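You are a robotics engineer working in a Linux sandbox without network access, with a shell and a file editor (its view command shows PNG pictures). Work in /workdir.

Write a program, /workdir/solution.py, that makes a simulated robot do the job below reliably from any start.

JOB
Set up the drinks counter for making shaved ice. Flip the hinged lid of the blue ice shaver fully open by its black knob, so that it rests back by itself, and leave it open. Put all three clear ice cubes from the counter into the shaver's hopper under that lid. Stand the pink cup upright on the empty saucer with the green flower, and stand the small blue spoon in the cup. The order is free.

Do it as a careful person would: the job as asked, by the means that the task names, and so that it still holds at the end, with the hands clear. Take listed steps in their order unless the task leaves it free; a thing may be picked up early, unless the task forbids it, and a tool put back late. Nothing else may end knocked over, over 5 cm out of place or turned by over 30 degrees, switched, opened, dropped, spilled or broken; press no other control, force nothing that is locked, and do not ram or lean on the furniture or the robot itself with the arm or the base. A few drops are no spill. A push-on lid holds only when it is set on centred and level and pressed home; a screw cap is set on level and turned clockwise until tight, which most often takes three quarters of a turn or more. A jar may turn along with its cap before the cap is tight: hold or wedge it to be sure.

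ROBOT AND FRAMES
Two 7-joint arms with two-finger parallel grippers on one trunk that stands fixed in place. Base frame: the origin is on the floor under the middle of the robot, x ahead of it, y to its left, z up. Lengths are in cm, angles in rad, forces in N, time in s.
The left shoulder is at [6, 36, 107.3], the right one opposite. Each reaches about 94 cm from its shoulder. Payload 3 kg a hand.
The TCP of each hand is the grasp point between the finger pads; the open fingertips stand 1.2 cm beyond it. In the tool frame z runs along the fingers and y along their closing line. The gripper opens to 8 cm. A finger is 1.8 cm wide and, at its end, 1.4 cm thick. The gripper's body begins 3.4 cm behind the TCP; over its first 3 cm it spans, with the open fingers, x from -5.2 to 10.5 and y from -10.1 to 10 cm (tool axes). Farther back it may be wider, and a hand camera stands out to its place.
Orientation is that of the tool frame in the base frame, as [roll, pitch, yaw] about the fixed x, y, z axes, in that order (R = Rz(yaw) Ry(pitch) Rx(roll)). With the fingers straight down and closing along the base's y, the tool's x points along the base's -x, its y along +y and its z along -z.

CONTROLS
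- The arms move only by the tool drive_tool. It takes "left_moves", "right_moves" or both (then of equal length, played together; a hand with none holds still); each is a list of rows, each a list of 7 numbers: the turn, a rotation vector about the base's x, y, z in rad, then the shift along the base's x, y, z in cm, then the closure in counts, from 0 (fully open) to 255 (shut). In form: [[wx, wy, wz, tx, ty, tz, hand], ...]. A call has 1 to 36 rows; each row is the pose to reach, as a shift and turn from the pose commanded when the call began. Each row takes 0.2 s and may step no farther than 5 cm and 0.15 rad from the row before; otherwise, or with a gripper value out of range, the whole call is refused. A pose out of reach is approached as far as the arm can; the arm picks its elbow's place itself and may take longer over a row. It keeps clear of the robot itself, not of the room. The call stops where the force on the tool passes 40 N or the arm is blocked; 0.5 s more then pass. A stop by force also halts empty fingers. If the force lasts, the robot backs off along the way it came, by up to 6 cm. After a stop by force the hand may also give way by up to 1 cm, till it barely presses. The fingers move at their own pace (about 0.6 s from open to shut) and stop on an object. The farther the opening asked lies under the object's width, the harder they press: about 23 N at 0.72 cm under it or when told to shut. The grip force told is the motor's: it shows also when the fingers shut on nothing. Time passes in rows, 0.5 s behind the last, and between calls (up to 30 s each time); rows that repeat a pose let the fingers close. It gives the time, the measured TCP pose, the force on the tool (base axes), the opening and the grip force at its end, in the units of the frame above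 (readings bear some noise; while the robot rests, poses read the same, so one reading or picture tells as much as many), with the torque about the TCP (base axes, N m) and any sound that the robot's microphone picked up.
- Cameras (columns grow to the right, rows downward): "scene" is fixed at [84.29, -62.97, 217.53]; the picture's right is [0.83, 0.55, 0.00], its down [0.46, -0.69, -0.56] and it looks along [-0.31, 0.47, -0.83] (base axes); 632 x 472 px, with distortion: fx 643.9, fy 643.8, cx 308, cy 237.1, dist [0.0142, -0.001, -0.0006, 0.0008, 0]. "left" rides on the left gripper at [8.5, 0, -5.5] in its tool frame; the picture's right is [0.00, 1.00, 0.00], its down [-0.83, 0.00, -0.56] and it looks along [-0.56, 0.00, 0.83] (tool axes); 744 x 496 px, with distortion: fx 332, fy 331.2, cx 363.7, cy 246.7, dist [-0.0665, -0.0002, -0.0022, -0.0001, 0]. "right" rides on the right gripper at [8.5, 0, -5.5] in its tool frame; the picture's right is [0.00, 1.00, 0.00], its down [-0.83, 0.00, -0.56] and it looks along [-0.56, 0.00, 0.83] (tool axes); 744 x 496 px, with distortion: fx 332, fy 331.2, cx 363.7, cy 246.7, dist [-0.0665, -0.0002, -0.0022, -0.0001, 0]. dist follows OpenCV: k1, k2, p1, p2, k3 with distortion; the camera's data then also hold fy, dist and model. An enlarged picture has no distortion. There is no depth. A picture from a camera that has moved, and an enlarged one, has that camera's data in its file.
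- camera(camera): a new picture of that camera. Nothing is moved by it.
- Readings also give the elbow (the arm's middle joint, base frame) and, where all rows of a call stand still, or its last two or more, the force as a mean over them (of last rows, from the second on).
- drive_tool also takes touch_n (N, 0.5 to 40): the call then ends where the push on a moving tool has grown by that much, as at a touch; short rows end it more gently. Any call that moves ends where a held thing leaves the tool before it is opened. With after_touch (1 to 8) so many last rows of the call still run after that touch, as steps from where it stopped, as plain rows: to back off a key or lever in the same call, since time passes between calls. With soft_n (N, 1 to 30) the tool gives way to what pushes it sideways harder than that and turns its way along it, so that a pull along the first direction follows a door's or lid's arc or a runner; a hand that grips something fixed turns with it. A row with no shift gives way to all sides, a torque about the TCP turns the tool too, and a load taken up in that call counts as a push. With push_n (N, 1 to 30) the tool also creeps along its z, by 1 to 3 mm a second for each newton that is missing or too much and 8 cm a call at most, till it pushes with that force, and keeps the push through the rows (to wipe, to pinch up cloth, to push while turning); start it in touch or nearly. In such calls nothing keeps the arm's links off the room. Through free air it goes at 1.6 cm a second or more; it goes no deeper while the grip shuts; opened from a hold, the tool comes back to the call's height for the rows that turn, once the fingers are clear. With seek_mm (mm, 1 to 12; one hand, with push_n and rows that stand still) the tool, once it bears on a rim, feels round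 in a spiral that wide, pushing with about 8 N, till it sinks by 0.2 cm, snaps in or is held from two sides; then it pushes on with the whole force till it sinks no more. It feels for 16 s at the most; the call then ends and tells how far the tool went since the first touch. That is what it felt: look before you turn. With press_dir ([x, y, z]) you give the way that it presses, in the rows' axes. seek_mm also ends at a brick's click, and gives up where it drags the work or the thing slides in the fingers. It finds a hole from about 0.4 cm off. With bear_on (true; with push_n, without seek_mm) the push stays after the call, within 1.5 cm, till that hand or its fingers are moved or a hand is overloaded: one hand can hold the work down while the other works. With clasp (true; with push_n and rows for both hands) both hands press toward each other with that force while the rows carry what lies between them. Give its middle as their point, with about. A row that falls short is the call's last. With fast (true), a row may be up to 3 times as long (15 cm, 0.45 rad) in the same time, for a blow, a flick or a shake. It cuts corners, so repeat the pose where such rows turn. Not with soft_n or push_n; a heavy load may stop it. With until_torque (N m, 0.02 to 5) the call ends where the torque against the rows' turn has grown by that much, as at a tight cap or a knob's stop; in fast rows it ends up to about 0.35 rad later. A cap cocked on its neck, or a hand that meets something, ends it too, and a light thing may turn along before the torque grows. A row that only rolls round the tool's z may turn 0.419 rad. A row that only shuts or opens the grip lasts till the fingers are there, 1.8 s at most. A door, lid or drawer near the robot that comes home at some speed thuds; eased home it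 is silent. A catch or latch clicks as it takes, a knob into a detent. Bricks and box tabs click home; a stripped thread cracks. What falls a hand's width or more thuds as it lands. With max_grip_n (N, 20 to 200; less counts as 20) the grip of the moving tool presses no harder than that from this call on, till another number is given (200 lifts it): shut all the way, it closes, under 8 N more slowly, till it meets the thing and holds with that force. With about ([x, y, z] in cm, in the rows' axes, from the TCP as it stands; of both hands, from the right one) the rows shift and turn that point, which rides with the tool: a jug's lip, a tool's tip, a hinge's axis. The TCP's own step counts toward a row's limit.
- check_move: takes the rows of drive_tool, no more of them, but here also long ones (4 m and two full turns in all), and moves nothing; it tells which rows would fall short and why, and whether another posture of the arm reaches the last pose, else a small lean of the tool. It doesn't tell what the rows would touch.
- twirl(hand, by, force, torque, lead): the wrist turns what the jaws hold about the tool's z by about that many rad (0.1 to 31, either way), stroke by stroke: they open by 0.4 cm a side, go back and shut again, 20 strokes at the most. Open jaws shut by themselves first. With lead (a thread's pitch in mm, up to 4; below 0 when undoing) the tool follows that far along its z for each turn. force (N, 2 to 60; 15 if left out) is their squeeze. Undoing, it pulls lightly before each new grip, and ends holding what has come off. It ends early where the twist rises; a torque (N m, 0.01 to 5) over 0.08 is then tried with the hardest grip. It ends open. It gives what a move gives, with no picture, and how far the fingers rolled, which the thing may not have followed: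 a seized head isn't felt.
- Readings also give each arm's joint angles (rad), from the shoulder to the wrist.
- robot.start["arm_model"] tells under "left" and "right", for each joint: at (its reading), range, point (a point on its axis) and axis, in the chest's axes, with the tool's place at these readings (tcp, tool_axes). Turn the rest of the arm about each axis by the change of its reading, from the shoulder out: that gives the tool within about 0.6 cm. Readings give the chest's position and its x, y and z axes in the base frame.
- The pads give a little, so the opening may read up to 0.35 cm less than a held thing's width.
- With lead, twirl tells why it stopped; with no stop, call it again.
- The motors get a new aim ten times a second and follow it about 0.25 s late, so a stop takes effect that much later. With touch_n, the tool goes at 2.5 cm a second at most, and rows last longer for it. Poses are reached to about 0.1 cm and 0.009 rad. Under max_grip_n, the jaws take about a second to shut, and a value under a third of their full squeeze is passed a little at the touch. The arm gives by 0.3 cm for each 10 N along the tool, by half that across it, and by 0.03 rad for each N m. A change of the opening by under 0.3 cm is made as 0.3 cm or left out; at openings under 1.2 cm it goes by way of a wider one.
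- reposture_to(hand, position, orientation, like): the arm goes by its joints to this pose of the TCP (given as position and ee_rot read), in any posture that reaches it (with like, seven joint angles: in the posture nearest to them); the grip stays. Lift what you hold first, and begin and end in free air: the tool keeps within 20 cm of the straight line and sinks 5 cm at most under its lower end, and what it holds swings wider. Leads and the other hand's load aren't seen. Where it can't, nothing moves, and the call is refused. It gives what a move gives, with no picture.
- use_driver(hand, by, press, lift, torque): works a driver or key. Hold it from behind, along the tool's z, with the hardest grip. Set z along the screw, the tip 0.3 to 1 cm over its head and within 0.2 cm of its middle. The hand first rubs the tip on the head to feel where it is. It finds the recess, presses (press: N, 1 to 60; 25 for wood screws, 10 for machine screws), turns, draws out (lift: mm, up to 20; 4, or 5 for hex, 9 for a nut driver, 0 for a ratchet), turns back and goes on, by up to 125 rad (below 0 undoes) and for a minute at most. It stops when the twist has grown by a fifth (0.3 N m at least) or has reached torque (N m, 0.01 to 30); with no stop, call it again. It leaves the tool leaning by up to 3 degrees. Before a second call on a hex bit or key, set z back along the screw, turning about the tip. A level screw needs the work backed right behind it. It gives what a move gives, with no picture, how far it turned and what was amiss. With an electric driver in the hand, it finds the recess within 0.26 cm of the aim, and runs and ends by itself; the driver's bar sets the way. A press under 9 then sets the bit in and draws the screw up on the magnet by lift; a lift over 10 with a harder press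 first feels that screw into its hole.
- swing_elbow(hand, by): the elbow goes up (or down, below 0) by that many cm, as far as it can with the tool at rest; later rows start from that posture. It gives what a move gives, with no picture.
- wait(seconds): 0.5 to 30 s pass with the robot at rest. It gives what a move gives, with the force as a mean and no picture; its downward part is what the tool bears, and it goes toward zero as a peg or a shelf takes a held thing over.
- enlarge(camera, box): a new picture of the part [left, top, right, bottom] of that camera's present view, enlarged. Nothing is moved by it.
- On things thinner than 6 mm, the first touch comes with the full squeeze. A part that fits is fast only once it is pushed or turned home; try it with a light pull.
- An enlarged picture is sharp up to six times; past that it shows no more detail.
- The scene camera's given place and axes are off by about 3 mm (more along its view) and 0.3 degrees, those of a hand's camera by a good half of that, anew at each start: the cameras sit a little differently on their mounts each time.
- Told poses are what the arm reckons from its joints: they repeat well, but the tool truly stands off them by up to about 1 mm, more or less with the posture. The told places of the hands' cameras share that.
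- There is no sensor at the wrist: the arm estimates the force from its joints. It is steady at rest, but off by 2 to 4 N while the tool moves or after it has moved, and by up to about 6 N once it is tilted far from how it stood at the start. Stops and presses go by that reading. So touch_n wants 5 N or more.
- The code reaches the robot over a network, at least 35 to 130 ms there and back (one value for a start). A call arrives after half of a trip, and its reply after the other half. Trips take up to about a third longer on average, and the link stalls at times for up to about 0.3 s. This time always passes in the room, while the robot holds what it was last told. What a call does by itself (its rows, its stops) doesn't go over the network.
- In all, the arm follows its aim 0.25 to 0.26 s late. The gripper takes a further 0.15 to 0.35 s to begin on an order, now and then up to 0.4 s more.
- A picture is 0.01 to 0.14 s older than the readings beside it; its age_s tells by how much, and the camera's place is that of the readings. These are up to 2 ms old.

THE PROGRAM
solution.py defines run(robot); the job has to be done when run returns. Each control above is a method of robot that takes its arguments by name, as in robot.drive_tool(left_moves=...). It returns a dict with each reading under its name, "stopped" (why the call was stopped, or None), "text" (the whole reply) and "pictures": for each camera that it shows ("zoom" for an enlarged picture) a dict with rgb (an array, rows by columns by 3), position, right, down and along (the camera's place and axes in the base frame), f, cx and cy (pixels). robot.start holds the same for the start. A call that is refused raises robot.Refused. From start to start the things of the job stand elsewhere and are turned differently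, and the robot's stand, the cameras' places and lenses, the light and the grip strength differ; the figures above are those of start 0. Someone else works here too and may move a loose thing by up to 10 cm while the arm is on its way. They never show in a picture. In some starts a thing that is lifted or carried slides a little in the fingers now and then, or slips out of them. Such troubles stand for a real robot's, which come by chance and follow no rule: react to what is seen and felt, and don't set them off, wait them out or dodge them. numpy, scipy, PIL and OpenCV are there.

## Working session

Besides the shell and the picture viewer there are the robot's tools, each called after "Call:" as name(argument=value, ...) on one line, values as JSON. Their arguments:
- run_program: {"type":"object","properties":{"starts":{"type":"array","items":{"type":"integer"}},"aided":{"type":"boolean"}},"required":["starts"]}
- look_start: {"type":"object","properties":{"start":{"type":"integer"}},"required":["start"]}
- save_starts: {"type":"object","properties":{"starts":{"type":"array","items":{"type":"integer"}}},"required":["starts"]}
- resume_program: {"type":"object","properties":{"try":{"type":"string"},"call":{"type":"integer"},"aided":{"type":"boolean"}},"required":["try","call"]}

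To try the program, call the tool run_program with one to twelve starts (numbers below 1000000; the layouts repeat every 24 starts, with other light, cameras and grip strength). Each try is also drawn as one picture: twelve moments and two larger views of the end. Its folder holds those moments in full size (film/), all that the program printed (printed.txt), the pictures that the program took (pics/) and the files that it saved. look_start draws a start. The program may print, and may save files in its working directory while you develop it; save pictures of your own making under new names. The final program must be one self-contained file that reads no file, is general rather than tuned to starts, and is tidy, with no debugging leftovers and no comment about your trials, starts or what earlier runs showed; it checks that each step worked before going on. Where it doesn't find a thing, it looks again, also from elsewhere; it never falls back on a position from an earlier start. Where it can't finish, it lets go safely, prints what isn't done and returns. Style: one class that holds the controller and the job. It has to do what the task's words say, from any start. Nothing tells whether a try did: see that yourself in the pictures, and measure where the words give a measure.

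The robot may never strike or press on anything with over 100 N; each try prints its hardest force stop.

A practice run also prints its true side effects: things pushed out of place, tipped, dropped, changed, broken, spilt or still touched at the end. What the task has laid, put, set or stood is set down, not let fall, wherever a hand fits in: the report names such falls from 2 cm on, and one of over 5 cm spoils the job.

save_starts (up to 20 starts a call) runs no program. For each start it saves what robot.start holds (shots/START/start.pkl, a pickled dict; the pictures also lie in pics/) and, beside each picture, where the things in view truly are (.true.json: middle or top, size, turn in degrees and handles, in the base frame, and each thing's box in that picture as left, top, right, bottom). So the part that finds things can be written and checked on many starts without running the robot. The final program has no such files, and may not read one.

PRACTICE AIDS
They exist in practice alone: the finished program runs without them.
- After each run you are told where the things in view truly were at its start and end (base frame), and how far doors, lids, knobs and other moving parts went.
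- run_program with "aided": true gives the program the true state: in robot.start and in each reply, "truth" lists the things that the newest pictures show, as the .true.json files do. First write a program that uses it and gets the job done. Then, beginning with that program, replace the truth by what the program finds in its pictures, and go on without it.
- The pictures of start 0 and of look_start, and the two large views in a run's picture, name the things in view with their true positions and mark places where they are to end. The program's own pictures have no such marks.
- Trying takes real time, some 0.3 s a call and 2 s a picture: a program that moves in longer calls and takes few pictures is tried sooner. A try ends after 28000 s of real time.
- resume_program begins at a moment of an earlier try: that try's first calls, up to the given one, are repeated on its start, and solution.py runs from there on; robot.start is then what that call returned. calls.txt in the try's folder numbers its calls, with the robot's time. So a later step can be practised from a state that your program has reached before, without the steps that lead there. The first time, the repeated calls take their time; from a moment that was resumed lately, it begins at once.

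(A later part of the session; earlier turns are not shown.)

Call:
run_program(starts=[25,27,28,29,32,38,39,40,41,44,45,46], aided=true)

```text
start 25: the program ran to its end; ended at 281 s after 180 calls; force stops 0; side effects: none; picture: runs/010_start25/film.png
truly, at the start (base frame, cm): ice shaver lid middle [74.5, -3.0, 116.5], turned to -0.0 degrees (shut 0.0, open 110.0); ice cube middle [60.2, 17.4, 91.3], turned 169.0 degrees; ice shaver hopper top [74.7, -3.0, 110.4], turned -90.0 degrees; ice cube middle [39.8, 15.8, 91.3], turned 167.0 degrees; ice cube middle [85.1, 14.1, 91.3], turned -109.0 degrees; sundae cup middle [40.7, -17.5, 93.3], turned 25.0 degrees; talavera saucer middle [44.8, 27.9, 91.0], turned 176.0 degrees; enamel spoon middle [44.7, 3.4, 90.2], turned -50.0 degrees; sundae cup top [40.7, -17.5, 90.4], turned 25.0 degrees
truly, at the end (base frame, cm): ice shaver lid middle [82.5, -3.0, 121.9], turned to 110.0 degrees (shut 0.0, open 110.0); ice cube middle [75.4, -3.6, 111.7], turned 83.0 degrees; ice shaver hopper top [74.7, -3.0, 110.4], turned -90.0 degrees; ice cube middle [72.0, -2.8, 111.8], turned -102.0 degrees; ice cube middle [72.8, -3.0, 114.5], turned -100.0 degrees; sundae cup middle [44.8, 28.4, 94.3], turned 12.0 degrees; talavera saucer middle [44.8, 27.9, 91.0], turned 176.0 degrees; enamel spoon middle [45.3, 30.7, 95.9], turned -103.0 degrees; sundae cup top [44.8, 28.4, 91.4], turned 12.0 degrees
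truly, parts that move: ice shaver lid turns from 0 (shut) to 110 (open) degrees: -0 at the start, -0 to 110 on the way, 110 at the end; ice shaver crank turns from 0 (shut) to 360 (open) degrees: -0 at the start, -0 to -0 on the way, 0 at the end; rotary grater crank turns from 0 (shut) to 360 (open) degrees: -0 at the start, -0 to -0 on the way, -0 at the end; street window right first slat turns from 0 (shut) to 88 (open) degrees: 0 at the start, 0 to 0 on the way, 0 at the end; street window left first slat turns from 0 (shut) to 88 (open) degrees: 0 at the start, 0 to 0 on the way, 0 at the end; fourth drinks drawer slides from 0 (shut) to 340 (open) mm: 0 at the start, 0 to 0 on the way, 0 at the end; third drinks drawer slides from 0 (shut) to 340 (open) mm: 0 at the start, 0 to 0 on the way, 0 at the end
Setback: no free way for the left arm.
Setback: the cup slipped out of the fingers.

start 27: the program ran to its end; ended at 232 s after 150 calls; force stops 0; side effects: none; picture: runs/010_start27/film.png
truly, at the start (base frame, cm): ice shaver lid middle [74.1, -3.0, 116.5], turned to -0.0 degrees (shut 0.0, open 110.0); ice cube middle [38.3, 2.4, 91.3], turned 173.0 degrees; ice shaver hopper top [74.3, -3.0, 110.4], turned -90.0 degrees; ice cube middle [69.6, 20.2, 91.3], turned -85.0 degrees; ice cube middle [64.8, 12.4, 91.3], turned 14.0 degrees; sundae cup middle [55.6, -4.5, 93.3], turned 69.0 degrees; talavera saucer middle [44.3, 24.0, 91.0], turned -101.0 degrees; enamel spoon middle [38.0, -8.2, 90.2], turned -160.0 degrees; sundae cup top [55.6, -4.5, 90.4], turned 69.0 degrees
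truly, at the end (base frame, cm): ice shaver lid middle [82.1, -3.0, 121.9], turned to 110.0 degrees (shut 0.0, open 110.0); ice cube middle [77.4, -4.1, 111.7], turned 82.0 degrees; ice shaver hopper top [74.3, -3.0, 110.4], turned -90.0 degrees; ice cube middle [72.0, -1.6, 111.8], turned 40.0 degrees; ice cube middle [74.2, -3.9, 111.7], turned 65.0 degrees; sundae cup middle [44.5, 24.0, 94.3], turned 69.0 degrees; talavera saucer middle [44.3, 24.0, 91.0], turned -101.0 degrees; enamel spoon middle [45.2, 26.3, 95.9], turned -106.0 degrees; sundae cup top [44.5, 24.0, 91.4], turned 69.0 degrees
truly, parts that move: ice shaver lid turns from 0 (shut) to 110 (open) degrees: -0 at the start, -0 to 110 on the way, 110 at the end; ice shaver crank turns from 0 (shut) to 360 (open) degrees: -0 at the start, -0 to -0 on the way, 0 at the end; rotary grater crank turns from 0 (shut) to 360 (open) degrees: 0 at the start, 0 to 0 on the way, 0 at the end; street window right first slat turns from 0 (shut) to 88 (open) degrees: 0 at the start, 0 to 0 on the way, 0 at the end; street window left first slat turns from 0 (shut) to 88 (open) degrees: 0 at the start, 0 to 0 on the way, 0 at the end; fourth drinks drawer slides from 0 (shut) to 340 (open) mm: 0 at the start, 0 to 0 on the way, 0 at the end; third drinks drawer slides from 0 (shut) to 340 (open) mm: 0 at the start, 0 to 0 on the way, 0 at the end

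start 28: the program ran to its end; ended at 222 s after 150 calls; force stops 0; side effects: none; picture: runs/010_start28/film.png
truly, at the start (base frame, cm): ice shaver lid middle [64.8, -8.0, 116.5], turned to -0.0 degrees (shut 0.0, open 110.0); ice cube middle [51.3, -2.8, 91.3], turned 20.0 degrees; ice cube middle [52.2, 9.0, 91.3], turned -105.0 degrees; ice cube middle [81.4, 9.0, 91.3], turned -17.0 degrees; sundae cup middle [42.9, -23.8, 93.3], turned 132.0 degrees; talavera saucer middle [53.5, 30.0, 91.0], turned 112.0 degrees; enamel spoon middle [41.4, -0.2, 90.2], turned -124.0 degrees; sundae cup top [42.9, -23.8, 90.4], turned 132.0 degrees
truly, at the end (base frame, cm): ice shaver lid middle [72.7, -8.0, 121.9], turned to 108.5 degrees (shut 0.0, open 110.0); ice cube middle [66.4, -8.1, 111.7], turned 30.0 degrees; ice shaver hopper top [65.0, -8.0, 110.4], turned -90.0 degrees; ice cube middle [58.4, -13.0, 92.8], turned 105.0 degrees; ice cube middle [63.9, -9.9, 111.8], turned -165.0 degrees; sundae cup middle [53.7, 29.7, 94.3], turned 128.0 degrees; talavera saucer middle [53.5, 30.0, 91.0], turned 112.0 degrees; enamel spoon middle [51.5, 29.1, 95.9], turned 17.0 degrees; sundae cup top [53.7, 29.7, 91.4], turned 128.0 degrees
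truly, parts that move: ice shaver lid turns from 0 (shut) to 110 (open) degrees: -0 at the start, -0 to 108.5 on the way, 108.5 at the end; ice shaver crank turns from 0 (shut) to 360 (open) degrees: 0 at the start, 0 to 0 on the way, 0 at the end; rotary grater crank turns from 0 (shut) to 360 (open) degrees: 0 at the start, 0 to 0 on the way, 0 at the end; fourth drinks drawer slides from 0 (shut) to 340 (open) mm: 0 at the start, 0 to 0 on the way, 0 at the end; third drinks drawer slides from 0 (shut) to 340 (open) mm: 0 at the start, 0 to 0 on the way, 0 at the end
Setback: the right arm was held up (stopped (right hand): the held thing left the tool; the commanded pose is now the measured one).
Setback: the spoon slipped out of the fingers.

start 29: the program ran to its end; ended at 223 s after 139 calls; force stops 0; side effects: none; picture: runs/010_start29/film.png
truly, at the start (base frame, cm): ice shaver lid middle [54.8, -13.0, 116.5], turned to -0.0 degrees (shut 0.0, open 110.0); ice cube middle [50.3, -0.7, 91.3], turned 26.0 degrees; ice cube middle [58.9, 3.4, 91.3], turned 64.0 degrees; ice cube middle [63.0, 12.5, 91.3], turned 85.0 degrees; sundae cup middle [32.3, -25.1, 93.3], turned -4.0 degrees; talavera saucer middle [43.5, 25.0, 91.0], turned 112.0 degrees; enamel spoon middle [38.2, 4.2, 90.2], turned 166.0 degrees; sundae cup top [32.3, -25.1, 90.4], turned -4.0 degrees; ice shaver crank middle [55.0, -23.5, 114.4], turned to 0.0 degrees (shut 0.0, open 360.0)
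truly, at the end (base frame, cm): ice shaver lid middle [62.8, -13.0, 121.9], turned to 109.6 degrees (shut 0.0, open 110.0); ice cube middle [56.1, -13.8, 111.7], turned 50.0 degrees; ice shaver hopper top [55.0, -13.0, 110.4], turned -90.0 degrees; ice cube middle [52.5, -13.6, 111.7], turned 78.0 degrees; ice cube middle [54.1, -12.2, 114.3], turned -34.0 degrees; sundae cup middle [43.6, 24.8, 94.3], turned -6.0 degrees; talavera saucer middle [43.5, 25.0, 91.0], turned 112.0 degrees; enamel spoon middle [41.2, 25.3, 95.9], turned -13.0 degrees; sundae cup top [43.6, 24.8, 91.4], turned -6.0 degrees; ice shaver crank middle [55.0, -23.5, 114.4], turned to 0.0 degrees (shut 0.0, open 360.0)
truly, parts that move: ice shaver lid turns from 0 (shut) to 110 (open) degrees: -0 at the start, -0 to 109.6 on the way, 109.6 at the end; ice shaver crank turns from 0 (shut) to 360 (open) degrees: 0 at the start, 0 to 0 on the way, 0 at the end; rotary grater crank turns from 0 (shut) to 360 (open) degrees: 0 at the start, 0 to 0 on the way, 0 at the end; street window left first slat turns from 0 (shut) to 88 (open) degrees: 0 at the start, 0 to 0 on the way, 0 at the end; street window right first slat turns from 0 (shut) to 88 (open) degrees: 0 at the start, 0 to 0 on the way, 0 at the end; street window left lever turns from -44 (shut) to 44 (open) degrees: -44 at the start, -44 to -44 on the way, -44 at the end; street window left second slat turns from 0 (shut) to 88 (open) degrees: 0 at the start, 0 to 0 on the way, 0 at the end; fourth drinks drawer slides from 0 (shut) to 340 (open) mm: 0 at the start, 0 to 0 on the way, 0 at the end

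start 32: the program ran to its end; ended at 250 s after 162 calls; force stops 1, the hardest at 40 N; side effects: none; picture: runs/010_start32/film.png
truly, at the start (base frame, cm): ice shaver lid middle [68.4, -3.0, 116.5], turned to -0.0 degrees (shut 0.0, open 110.0); ice cube middle [53.9, 6.4, 91.3], turned 178.0 degrees; ice cube middle [40.8, 16.5, 91.3], turned -68.0 degrees; ice cube middle [78.8, 23.8, 91.3], turned 36.0 degrees; sundae cup middle [52.1, -18.4, 93.3], turned -85.0 degrees; talavera saucer middle [47.4, 33.0, 91.0], turned -120.0 degrees; enamel spoon middle [65.3, -20.0, 90.2], turned -130.0 degrees; sundae cup top [52.1, -18.4, 90.4], turned -85.0 degrees; ice shaver crank middle [68.6, -13.5, 114.4], turned to -0.0 degrees (shut 0.0, open 360.0); ice shaver middle [68.6, -3.0, 103.0], turned -90.0 degrees
truly, at the end (base frame, cm): ice shaver lid middle [76.4, -3.0, 121.9], turned to 110.0 degrees (shut 0.0, open 110.0); ice cube middle [70.2, -3.6, 111.7], turned 173.0 degrees; ice shaver hopper top [68.6, -3.0, 110.4], turned -90.0 degrees; ice cube middle [67.4, -3.5, 111.7], turned 171.0 degrees; ice cube middle [65.3, -2.7, 114.1], turned 1.0 degrees; sundae cup middle [47.6, 33.0, 94.3], turned -88.0 degrees; talavera saucer middle [47.4, 33.0, 91.0], turned -120.0 degrees; enamel spoon middle [48.7, 35.1, 95.9], turned -120.0 degrees; sundae cup top [47.6, 33.0, 91.4], turned -88.0 degrees
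truly, parts that move: ice shaver lid turns from 0 (shut) to 110 (open) degrees: -0 at the start, -0 to 110 on the way, 110 at the end; ice shaver crank turns from 0 (shut) to 360 (open) degrees: -0 at the start, -0 to -0 on the way, 0 at the end; rotary grater crank turns from 0 (shut) to 360 (open) degrees: 0 at the start, 0 to 0 on the way, 0 at the end; street window right first slat turns from 0 (shut) to 88 (open) degrees: 0 at the start, 0 to 0 on the way, 0 at the end; street window left lever turns from -44 (shut) to 44 (open) degrees: -44 at the start, -44 to -44 on the way, -44 at the end; street window left first slat turns from 0 (shut) to 88 (open) degrees: 0 at the start, 0 to 0 on the way, 0 at the end; street window right second slat turns from 0 (shut) to 88 (open) degrees: 0 at the start, 0 to 0 on the way, 0 at the end; fourth drinks drawer slides from 0 (shut) to 340 (open) mm: 0 at the start, 0 to 0 on the way, 0 at the end

start 38: the program ran to its end; ended at 273 s after 173 calls; force stops 0; side effects: none; picture: runs/010_start38/film.png
truly, at the start (base frame, cm): ice shaver lid middle [54.8, -3.0, 116.5], turned to -0.0 degrees (shut 0.0, open 110.0); ice cube middle [54.8, 20.5, 91.3], turned -96.0 degrees; ice cube middle [35.4, 19.8, 91.3], turned -49.0 degrees; ice cube middle [64.6, 9.7, 91.3], turned -141.0 degrees; sundae cup middle [51.6, -18.9, 93.3], turned 172.0 degrees; talavera saucer middle [43.5, 35.0, 91.0], turned 112.0 degrees; enamel spoon middle [39.1, 11.3, 90.2], turned -173.0 degrees; sundae cup top [51.6, -18.9, 90.4], turned 172.0 degrees; ice shaver crank middle [55.0, -13.5, 114.4], turned to 0.0 degrees (shut 0.0, open 360.0); rotary grater crank middle [65.9, 35.0, 110.9], turned to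 0.0 degrees (shut 0.0, open 360.0); rotary grater middle [57.5, 35.0, 102.7], turned -90.0 degrees
truly, at the end (base frame, cm): ice shaver lid middle [62.8, -3.0, 121.9], turned to 110.0 degrees (shut 0.0, open 110.0); ice cube middle [58.2, -3.7, 111.7], turned 173.0 degrees; ice shaver hopper top [55.0, -3.0, 110.4], turned -90.0 degrees; ice cube middle [55.3, -2.2, 114.3], turned -142.0 degrees; ice cube middle [52.6, -3.2, 111.7], turned -8.0 degrees; sundae cup middle [43.8, 34.8, 94.3], turned 160.0 degrees; talavera saucer middle [43.5, 35.0, 91.0], turned 112.0 degrees; enamel spoon middle [42.1, 33.1, 95.9], turned 46.0 degrees; sundae cup top [43.8, 34.8, 91.4], turned 160.0 degrees; ice shaver crank middle [55.0, -13.5, 114.4], turned to 0.0 degrees (shut 0.0, open 360.0)
truly, parts that move: ice shaver lid turns from 0 (shut) to 110 (open) degrees: -0 at the start, -0 to 110 on the way, 110 at the end; ice shaver crank turns from 0 (shut) to 360 (open) degrees: 0 at the start, 0 to 0 on the way, 0 at the end; rotary grater crank turns from 0 (shut) to 360 (open) degrees: 0 at the start, 0 to 0 on the way, 0 at the end; street window right first slat turns from 0 (shut) to 88 (open) degrees: 0 at the start, 0 to 0 on the way, 0 at the end; fourth drinks drawer slides from 0 (shut) to 340 (open) mm: 0 at the start, 0 to 0 on the way, 0 at the end; street window left first slat turns from 0 (shut) to 88 (open) degrees: 0 at the start, 0 to 0 on the way, 0 at the end
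Setback: the right hand was held up (stopped in row 1 (right hand): the force on the tool changed by as much as was asked; the commanded pose now lies on the row's line, as far along as the tool got).

start 39: the program ran to its end; ended at 188 s after 132 calls; force stops 0; side effects: none; picture: runs/010_start39/film.png
truly, at the start (base frame, cm): ice shaver lid middle [63.3, -18.0, 116.5], turned to -0.0 degrees (shut 0.0, open 110.0); ice cube middle [26.4, 2.1, 91.3], turned 126.0 degrees; ice cube middle [26.0, 11.3, 91.3], turned 88.0 degrees; ice cube middle [53.8, 4.4, 91.3], turned -140.0 degrees; sundae cup middle [36.9, -9.2, 93.3], turned 172.0 degrees; talavera saucer middle [41.5, 18.1, 91.0], turned 169.0 degrees; enamel spoon middle [39.1, -33.1, 90.2], turned 68.0 degrees; sundae cup top [36.9, -9.2, 90.4], turned 172.0 degrees; ice shaver crank middle [63.5, -28.5, 114.4], turned to -0.0 degrees (shut 0.0, open 360.0)
truly, at the end (base frame, cm): ice shaver lid middle [71.3, -18.0, 121.9], turned to 110.0 degrees (shut 0.0, open 110.0); ice cube middle [64.8, -18.2, 111.7], turned -21.0 degrees; ice shaver hopper top [63.5, -18.0, 110.4], turned -90.0 degrees; ice cube middle [60.8, -18.0, 111.7], turned 75.0 degrees; ice cube middle [63.4, -17.3, 114.3], turned -143.0 degrees; sundae cup middle [41.3, 18.3, 94.3], turned 167.0 degrees; talavera saucer middle [41.5, 18.1, 91.0], turned 169.0 degrees; enamel spoon middle [43.7, 18.2, 95.9], turned 179.0 degrees; sundae cup top [41.3, 18.3, 91.4], turned 167.0 degrees; ice shaver crank middle [63.5, -28.5, 114.4], turned to 0.0 degrees (shut 0.0, open 360.0)
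truly, parts that move: ice shaver lid turns from 0 (shut) to 110 (open) degrees: -0 at the start, -0 to 110 on the way, 110 at the end; ice shaver crank turns from 0 (shut) to 360 (open) degrees: -0 at the start, -0 to -0 on the way, 0 at the end; rotary grater crank turns from 0 (shut) to 360 (open) degrees: 0 at the start, 0 to 0 on the way, 0 at the end; street window left first slat turns from 0 (shut) to 88 (open) degrees: 0 at the start, 0 to 0 on the way, 0 at the end; street window left second slat turns from 0 (shut) to 88 (open) degrees: 0 at the start, 0 to 0 on the way, 0 at the end; street window right first slat turns from 0 (shut) to 88 (open) degrees: 0 at the start, 0 to 0 on the way, 0 at the end; street window left lever turns from -44 (shut) to 44 (open) degrees: -44 at the start, -44 to -44 on the way, -44 at the end; street window right second slat turns from 0 (shut) to 88 (open) degrees: 0 at the start, 0 to 0 on the way, 0 at the end

start 40: the program ran to its end; ended at 216 s after 138 calls; force stops 0; side effects: none; picture: runs/010_start40/film.png
truly, at the start (base frame, cm): ice shaver lid middle [68.0, -3.0, 116.5], turned to -0.0 degrees (shut 0.0, open 110.0); ice cube middle [51.4, 17.1, 91.3], turned 11.0 degrees; ice shaver hopper top [68.2, -3.0, 110.4], turned -90.0 degrees; ice cube middle [71.0, 17.8, 91.3], turned 42.0 degrees; ice cube middle [55.0, -3.8, 91.3], turned -95.0 degrees; sundae cup middle [47.4, -13.7, 93.3], turned -92.0 degrees; talavera saucer middle [40.1, 33.1, 91.0], turned 69.0 degrees; enamel spoon middle [33.0, -4.9, 90.2], turned 0.0 degrees; sundae cup top [47.4, -13.7, 90.4], turned -92.0 degrees; ice shaver crank middle [68.2, -13.5, 114.4], turned to -0.0 degrees (shut 0.0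, open 360.0)
truly, at the end (base frame, cm): ice shaver lid middle [76.0, -3.0, 121.9], turned to 110.0 degrees (shut 0.0, open 110.0); ice cube middle [70.5, -3.3, 111.7], turned -98.0 degrees; ice shaver hopper top [68.2, -3.0, 110.4], turned -90.0 degrees; ice cube middle [66.8, -3.6, 111.7], turned 167.0 degrees; ice cube middle [68.5, -2.1, 114.3], turned -49.0 degrees; sundae cup middle [40.4, 33.1, 94.3], turned -96.0 degrees; talavera saucer middle [40.1, 33.1, 91.0], turned 69.0 degrees; enamel spoon middle [38.1, 32.4, 95.9], turned 15.0 degrees; sundae cup top [40.4, 33.1, 91.4], turned -96.0 degrees
truly, parts that move: ice shaver lid turns from 0 (shut) to 110 (open) degrees: -0 at the start, -0 to 110 on the way, 110 at the end; ice shaver crank turns from 0 (shut) to 360 (open) degrees: -0 at the start, -0 to -0 on the way, -0 at the end; rotary grater crank turns from 0 (shut) to 360 (open) degrees: 0 at the start, 0 to 0 on the way, 0 at the end; street window right first slat turns from 0 (shut) to 88 (open) degrees: 0 at the start, 0 to 0 on the way, 0 at the end; street window left first slat turns from 0 (shut) to 88 (open) degrees: 0 at the start, 0 to 0 on the way, 0 at the end; street window right second slat turns from 0 (shut) to 88 (open) degrees: 0 at the start, 0 to 0 on the way, 0 at the end; fourth drinks drawer slides from 0 (shut) to 340 (open) mm: 0 at the start, 0 to 0 on the way, 0 at the end; street window left second slat turns from 0 (shut) to 88 (open) degrees: 0 at the start, 0 to 0 on the way, 0 at the end

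start 41: the program ran to its end; ended at 264 s after 166 calls; force stops 1, the hardest at 40 N; side effects: none; picture: runs/010_start41/film.png
truly, at the start (base frame, cm): ice shaver lid middle [64.8, -8.0, 116.5], turned to -0.0 degrees (shut 0.0, open 110.0); ice cube middle [44.7, 10.1, 91.3], turned -85.0 degrees; ice shaver hopper top [65.0, -8.0, 110.4], turned -90.0 degrees; ice cube middle [46.3, 15.6, 91.3], turned -172.0 degrees; ice cube middle [82.3, 9.6, 91.3], turned 131.0 degrees; sundae cup middle [45.9, -22.2, 93.3], turned 46.0 degrees; talavera saucer middle [53.5, 30.0, 91.0], turned 112.0 degrees; enamel spoon middle [45.7, 2.6, 90.2], turned 151.0 degrees; sundae cup top [45.9, -22.2, 90.4], turned 46.0 degrees; ice shaver crank middle [65.0, -18.5, 114.4], turned to 0.0 degrees (shut 0.0, open 360.0)
truly, at the end (base frame, cm): ice shaver lid middle [72.8, -8.0, 121.9], turned to 109.7 degrees (shut 0.0, open 110.0); ice cube middle [67.7, -8.3, 111.7], turned 167.0 degrees; ice shaver hopper top [65.1, -8.0, 110.4], turned -90.0 degrees; ice cube middle [63.5, -8.0, 111.7], turned 177.0 degrees; ice cube middle [64.6, -8.6, 114.3], turned 148.0 degrees; sundae cup middle [53.1, 30.0, 94.3], turned 52.0 degrees; talavera saucer middle [53.5, 30.0, 91.0], turned 112.0 degrees; enamel spoon middle [50.8, 30.6, 95.9], turned -14.0 degrees; sundae cup top [53.1, 30.0, 91.4], turned 52.0 degrees
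truly, parts that move: ice shaver lid turns from 0 (shut) to 110 (open) degrees: -0 at the start, -0 to 109.7 on the way, 109.7 at the end; ice shaver crank turns from 0 (shut) to 360 (open) degrees: 0 at the start, 0 to 0 on the way, 0 at the end; rotary grater crank turns from 0 (shut) to 360 (open) degrees: 0 at the start, 0 to 0 on the way, 0 at the end; fourth drinks drawer slides from 0 (shut) to 340 (open) mm: 0 at the start, 0 to 0 on the way, 0 at the end; third drinks drawer slides from 0 (shut) to 340 (open) mm: 0 at the start, 0 to 0 on the way, 0 at the end
Setback: the fingers did not close on the spoon.

start 44: the program ran to its end; ended at 206 s after 134 calls; force stops 0; side effects: none; picture: runs/010_start44/film.png
truly, at the start (base frame, cm): ice shaver lid middle [54.8, -13.0, 116.5], turned to -0.0 degrees (shut 0.0, open 110.0); ice cube middle [48.9, -0.9, 91.3], turned -78.0 degrees; ice cube middle [29.0, -6.7, 91.3], turned 168.0 degrees; ice cube middle [38.9, -7.9, 91.3], turned -47.0 degrees; sundae cup middle [40.3, -30.1, 93.3], turned 127.0 degrees; talavera saucer middle [43.5, 25.0, 91.0], turned 112.0 degrees; enamel spoon middle [35.3, -14.9, 90.2], turned 17.0 degrees; sundae cup top [40.3, -30.1, 90.4], turned 127.0 degrees; ice shaver crank middle [55.0, -23.5, 114.4], turned to 0.0 degrees (shut 0.0, open 360.0); rotary grater crank middle [65.9, 25.0, 110.9], turned to 0.0 degrees (shut 0.0, open 360.0); rotary grater middle [57.5, 25.0, 102.7], turned -90.0 degrees; ice shaver middle [55.0, -13.0, 103.0], turned -90.0 degrees
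truly, at the end (base frame, cm): ice shaver lid middle [62.8, -13.0, 121.9], turned to 109.4 degrees (shut 0.0, open 110.0); ice cube middle [57.3, -15.3, 111.8], turned 156.0 degrees; ice shaver hopper top [55.0, -13.0, 110.4], turned -90.0 degrees; ice cube middle [57.6, -12.4, 111.8], turned -10.0 degrees; ice cube middle [52.8, -12.9, 111.7], turned -9.0 degrees; sundae cup middle [43.0, 25.0, 94.3], turned -167.0 degrees; talavera saucer middle [43.5, 25.0, 91.0], turned 112.0 degrees; enamel spoon middle [40.8, 24.2, 95.9], turned 17.0 degrees; sundae cup top [43.0, 25.0, 91.4], turned -167.0 degrees; ice shaver crank middle [55.0, -23.5, 114.4], turned to 0.0 degrees (shut 0.0, open 360.0)
truly, parts that move: ice shaver lid turns from 0 (shut) to 110 (open) degrees: -0 at the start, -0 to 109.5 on the way, 109.4 at the end; ice shaver crank turns from 0 (shut) to 360 (open) degrees: 0 at the start, 0 to 0 on the way, 0 at the end; rotary grater crank turns from 0 (shut) to 360 (open) degrees: 0 at the start, 0 to 0 on the way, 0 at the end; street window left first slat turns from 0 (shut) to 88 (open) degrees: 0 at the start, 0 to 0 on the way, 0 at the end; fourth drinks drawer slides from 0 (shut) to 340 (open) mm: 0 at the start, 0 to 0 on the way, 0 at the end; third drinks drawer slides from 0 (shut) to 340 (open) mm: 0 at the start, 0 to 0 on the way, 0 at the end

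start 45: the program ran to its end; ended at 236 s after 142 calls; force stops 0; side effects: ice cube was let fall 2 cm into its place; picture: runs/010_start45/film.png
truly, at the start (base frame, cm): ice shaver lid middle [78.6, -13.0, 116.5], turned to -0.0 degrees (shut 0.0, open 110.0); ice cube middle [53.5, 3.2, 91.3], turned 131.0 degrees; ice shaver hopper top [78.8, -13.0, 110.4], turned -90.0 degrees; ice cube middle [70.5, -0.3, 91.3], turned 57.0 degrees; ice cube middle [70.5, 11.9, 91.3], turned -113.0 degrees; sundae cup middle [54.7, -27.5, 93.3], turned -2.0 degrees; talavera saucer middle [55.6, 19.7, 91.0], turned 71.0 degrees; enamel spoon middle [57.3, -11.8, 90.2], turned -89.0 degrees; sundae cup top [54.7, -27.5, 90.4], turned -2.0 degrees; ice shaver crank middle [78.8, -23.5, 114.4], turned to -0.0 degrees (shut 0.0, open 360.0)
truly, at the end (base frame, cm): ice shaver lid middle [86.6, -13.0, 121.9], turned to 110.0 degrees (shut 0.0, open 110.0); ice cube middle [82.1, -14.7, 111.8], turned 111.0 degrees; ice shaver hopper top [78.8, -13.0, 110.4], turned -90.0 degrees; ice cube middle [78.4, -13.7, 111.8], turned -135.0 degrees; ice cube middle [79.3, -12.7, 114.5], turned -146.0 degrees; sundae cup middle [55.7, 19.6, 94.3], turned -4.0 degrees; talavera saucer middle [55.6, 19.7, 91.0], turned 71.0 degrees; enamel spoon middle [56.8, 21.8, 95.9], turned -118.0 degrees; sundae cup top [55.7, 19.6, 91.4], turned -4.0 degrees
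truly, parts that move: ice shaver lid turns from 0 (shut) to 110 (open) degrees: -0 at the start, -0 to 110 on the way, 110 at the end; ice shaver crank turns from 0 (shut) to 360 (open) degrees: -0 at the start, -0 to -0 on the way, 0 at the end; rotary grater crank turns from 0 (shut) to 360 (open) degrees: 0 at the start, 0 to 0 on the way, 0 at the end; street window right first slat turns from 0 (shut) to 88 (open) degrees: 0 at the start, 0 to 0 on the way, 0 at the end; street window left first slat turns from 0 (shut) to 88 (open) degrees: 0 at the start, 0 to 0 on the way, 0 at the end; fourth drinks drawer slides from 0 (shut) to 340 (open) mm: 0 at the start, 0 to 0 on the way, 0 at the end; street window left second slat turns from 0 (shut) to 88 (open) degrees: 0 at the start, 0 to 0 on the way, 0 at the end

start 46: the program ran to its end; ended at 234 s after 147 calls; force stops 0; side effects: none; picture: runs/010_start46/film.png
truly, at the start (base frame, cm): ice shaver lid middle [77.8, -13.0, 116.5], turned to -0.0 degrees (shut 0.0, open 110.0); ice cube middle [52.6, 3.3, 91.3], turned -116.0 degrees; ice shaver hopper top [78.0, -13.0, 110.4], turned -90.0 degrees; ice cube middle [81.0, 13.9, 91.3], turned 116.0 degrees; ice cube middle [52.2, 11.4, 91.3], turned 117.0 degrees; sundae cup middle [45.6, -15.7, 93.3], turned -101.0 degrees; talavera saucer middle [66.4, 25.0, 91.0], turned 112.0 degrees; enamel spoon middle [63.5, -15.9, 90.2], turned -75.0 degrees; sundae cup top [45.6, -15.7, 90.4], turned -101.0 degrees; ice shaver crank middle [78.0, -23.5, 114.4], turned to -0.0 degrees (shut 0.0, open 360.0)
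truly, at the end (base frame, cm): ice shaver lid middle [85.8, -13.0, 121.9], turned to 110.0 degrees (shut 0.0, open 110.0); ice cube middle [80.4, -14.6, 111.8], turned -24.0 degrees; ice shaver hopper top [78.0, -13.0, 110.4], turned -90.0 degrees; ice cube middle [75.6, -13.0, 114.4], turned -103.0 degrees; ice cube middle [75.3, -13.0, 111.7], turned -2.0 degrees; sundae cup middle [65.9, 24.9, 94.3], turned -94.0 degrees; talavera saucer middle [66.4, 25.0, 91.0], turned 112.0 degrees; enamel spoon middle [63.7, 25.6, 95.9], turned -18.0 degrees; sundae cup top [65.9, 24.9, 91.4], turned -94.0 degrees
truly, parts that move: ice shaver lid turns from 0 (shut) to 110 (open) degrees: -0 at the start, -0 to 110 on the way, 110 at the end; ice shaver crank turns from 0 (shut) to 360 (open) degrees: -0 at the start, -0 to -0 on the way, 0 at the end; rotary grater crank turns from 0 (shut) to 360 (open) degrees: 0 at the start, 0 to 0 on the way, 0 at the end; street window right first slat turns from 0 (shut) to 88 (open) degrees: 0 at the start, 0 to 0 on the way, 0 at the end; street window left first slat turns from 0 (shut) to 88 (open) degrees: 0 at the start, 0 to 0 on the way, 0 at the end; street window left second slat turns from 0 (shut) to 88 (open) degrees: 0 at the start, 0 to 0 on the way, 0 at the end; fourth drinks drawer slides from 0 (shut) to 340 (open) mm: 0 at the start, 0 to 0 on the way, 0 at the end; third drinks drawer slides from 0 (shut) to 340 (open) mm: 0 at the start, 0 to 0 on the way, 0 at the end
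```

```bash
cd /workdir && ls && wc -l src/* && ls runs/010_start28 | head -30 && ls runs/010_start28 | wc -l && du -sh runs
```

```text
build.sh
d1.py
d2.py
exlib.py
fake.py
fakeall.sh
fk
k1.py
lsstarts.py
m1.py
m2.py
m3.py
mont.py
pics
runs
shotlib.py
shots
solution.py
src
start0
util.py
v
v1.py
  119 src/aided.py
  183 src/p0_head.py
   12 src/p1_vision.py
  351 src/p2_arm.py
   32 src/p3_look.py
  482 src/p4_job.py
   20 src/x1.py
 1199 total
calls.txt
film
film.png
log.txt
pics
printed.txt
shot001_top_left.pkl
shot002_top_right.pkl
shot003_topzoom_left.pkl
shot004_topzoom_right.pkl
shot005_cubezoom_left.pkl
shot006_cubezoom_left.pkl
shot007_cubezoom_left.pkl
shot008_shavertop_right.pkl
shot009_shaver_right.pkl
shot010_shaverfar_left.pkl
shot011_knobclose_right.pkl
shot012_shaver_right.pkl
shot013_shaverfar_left.pkl
shot014_cubeclose_right.pkl
shot015_overhopper_right.pkl
shot016_hopper_right.pkl
shot017_cubeclose_right.pkl
shot018_overhopper_right.pkl
shot019_hopper_right.pkl
shot020_cubeclose_left.pkl
shot021_overhopper_left.pkl
shot022_hopper_right.pkl
shot023_over_scene.pkl
shot024_over_left.pkl
47
627M	runs
```

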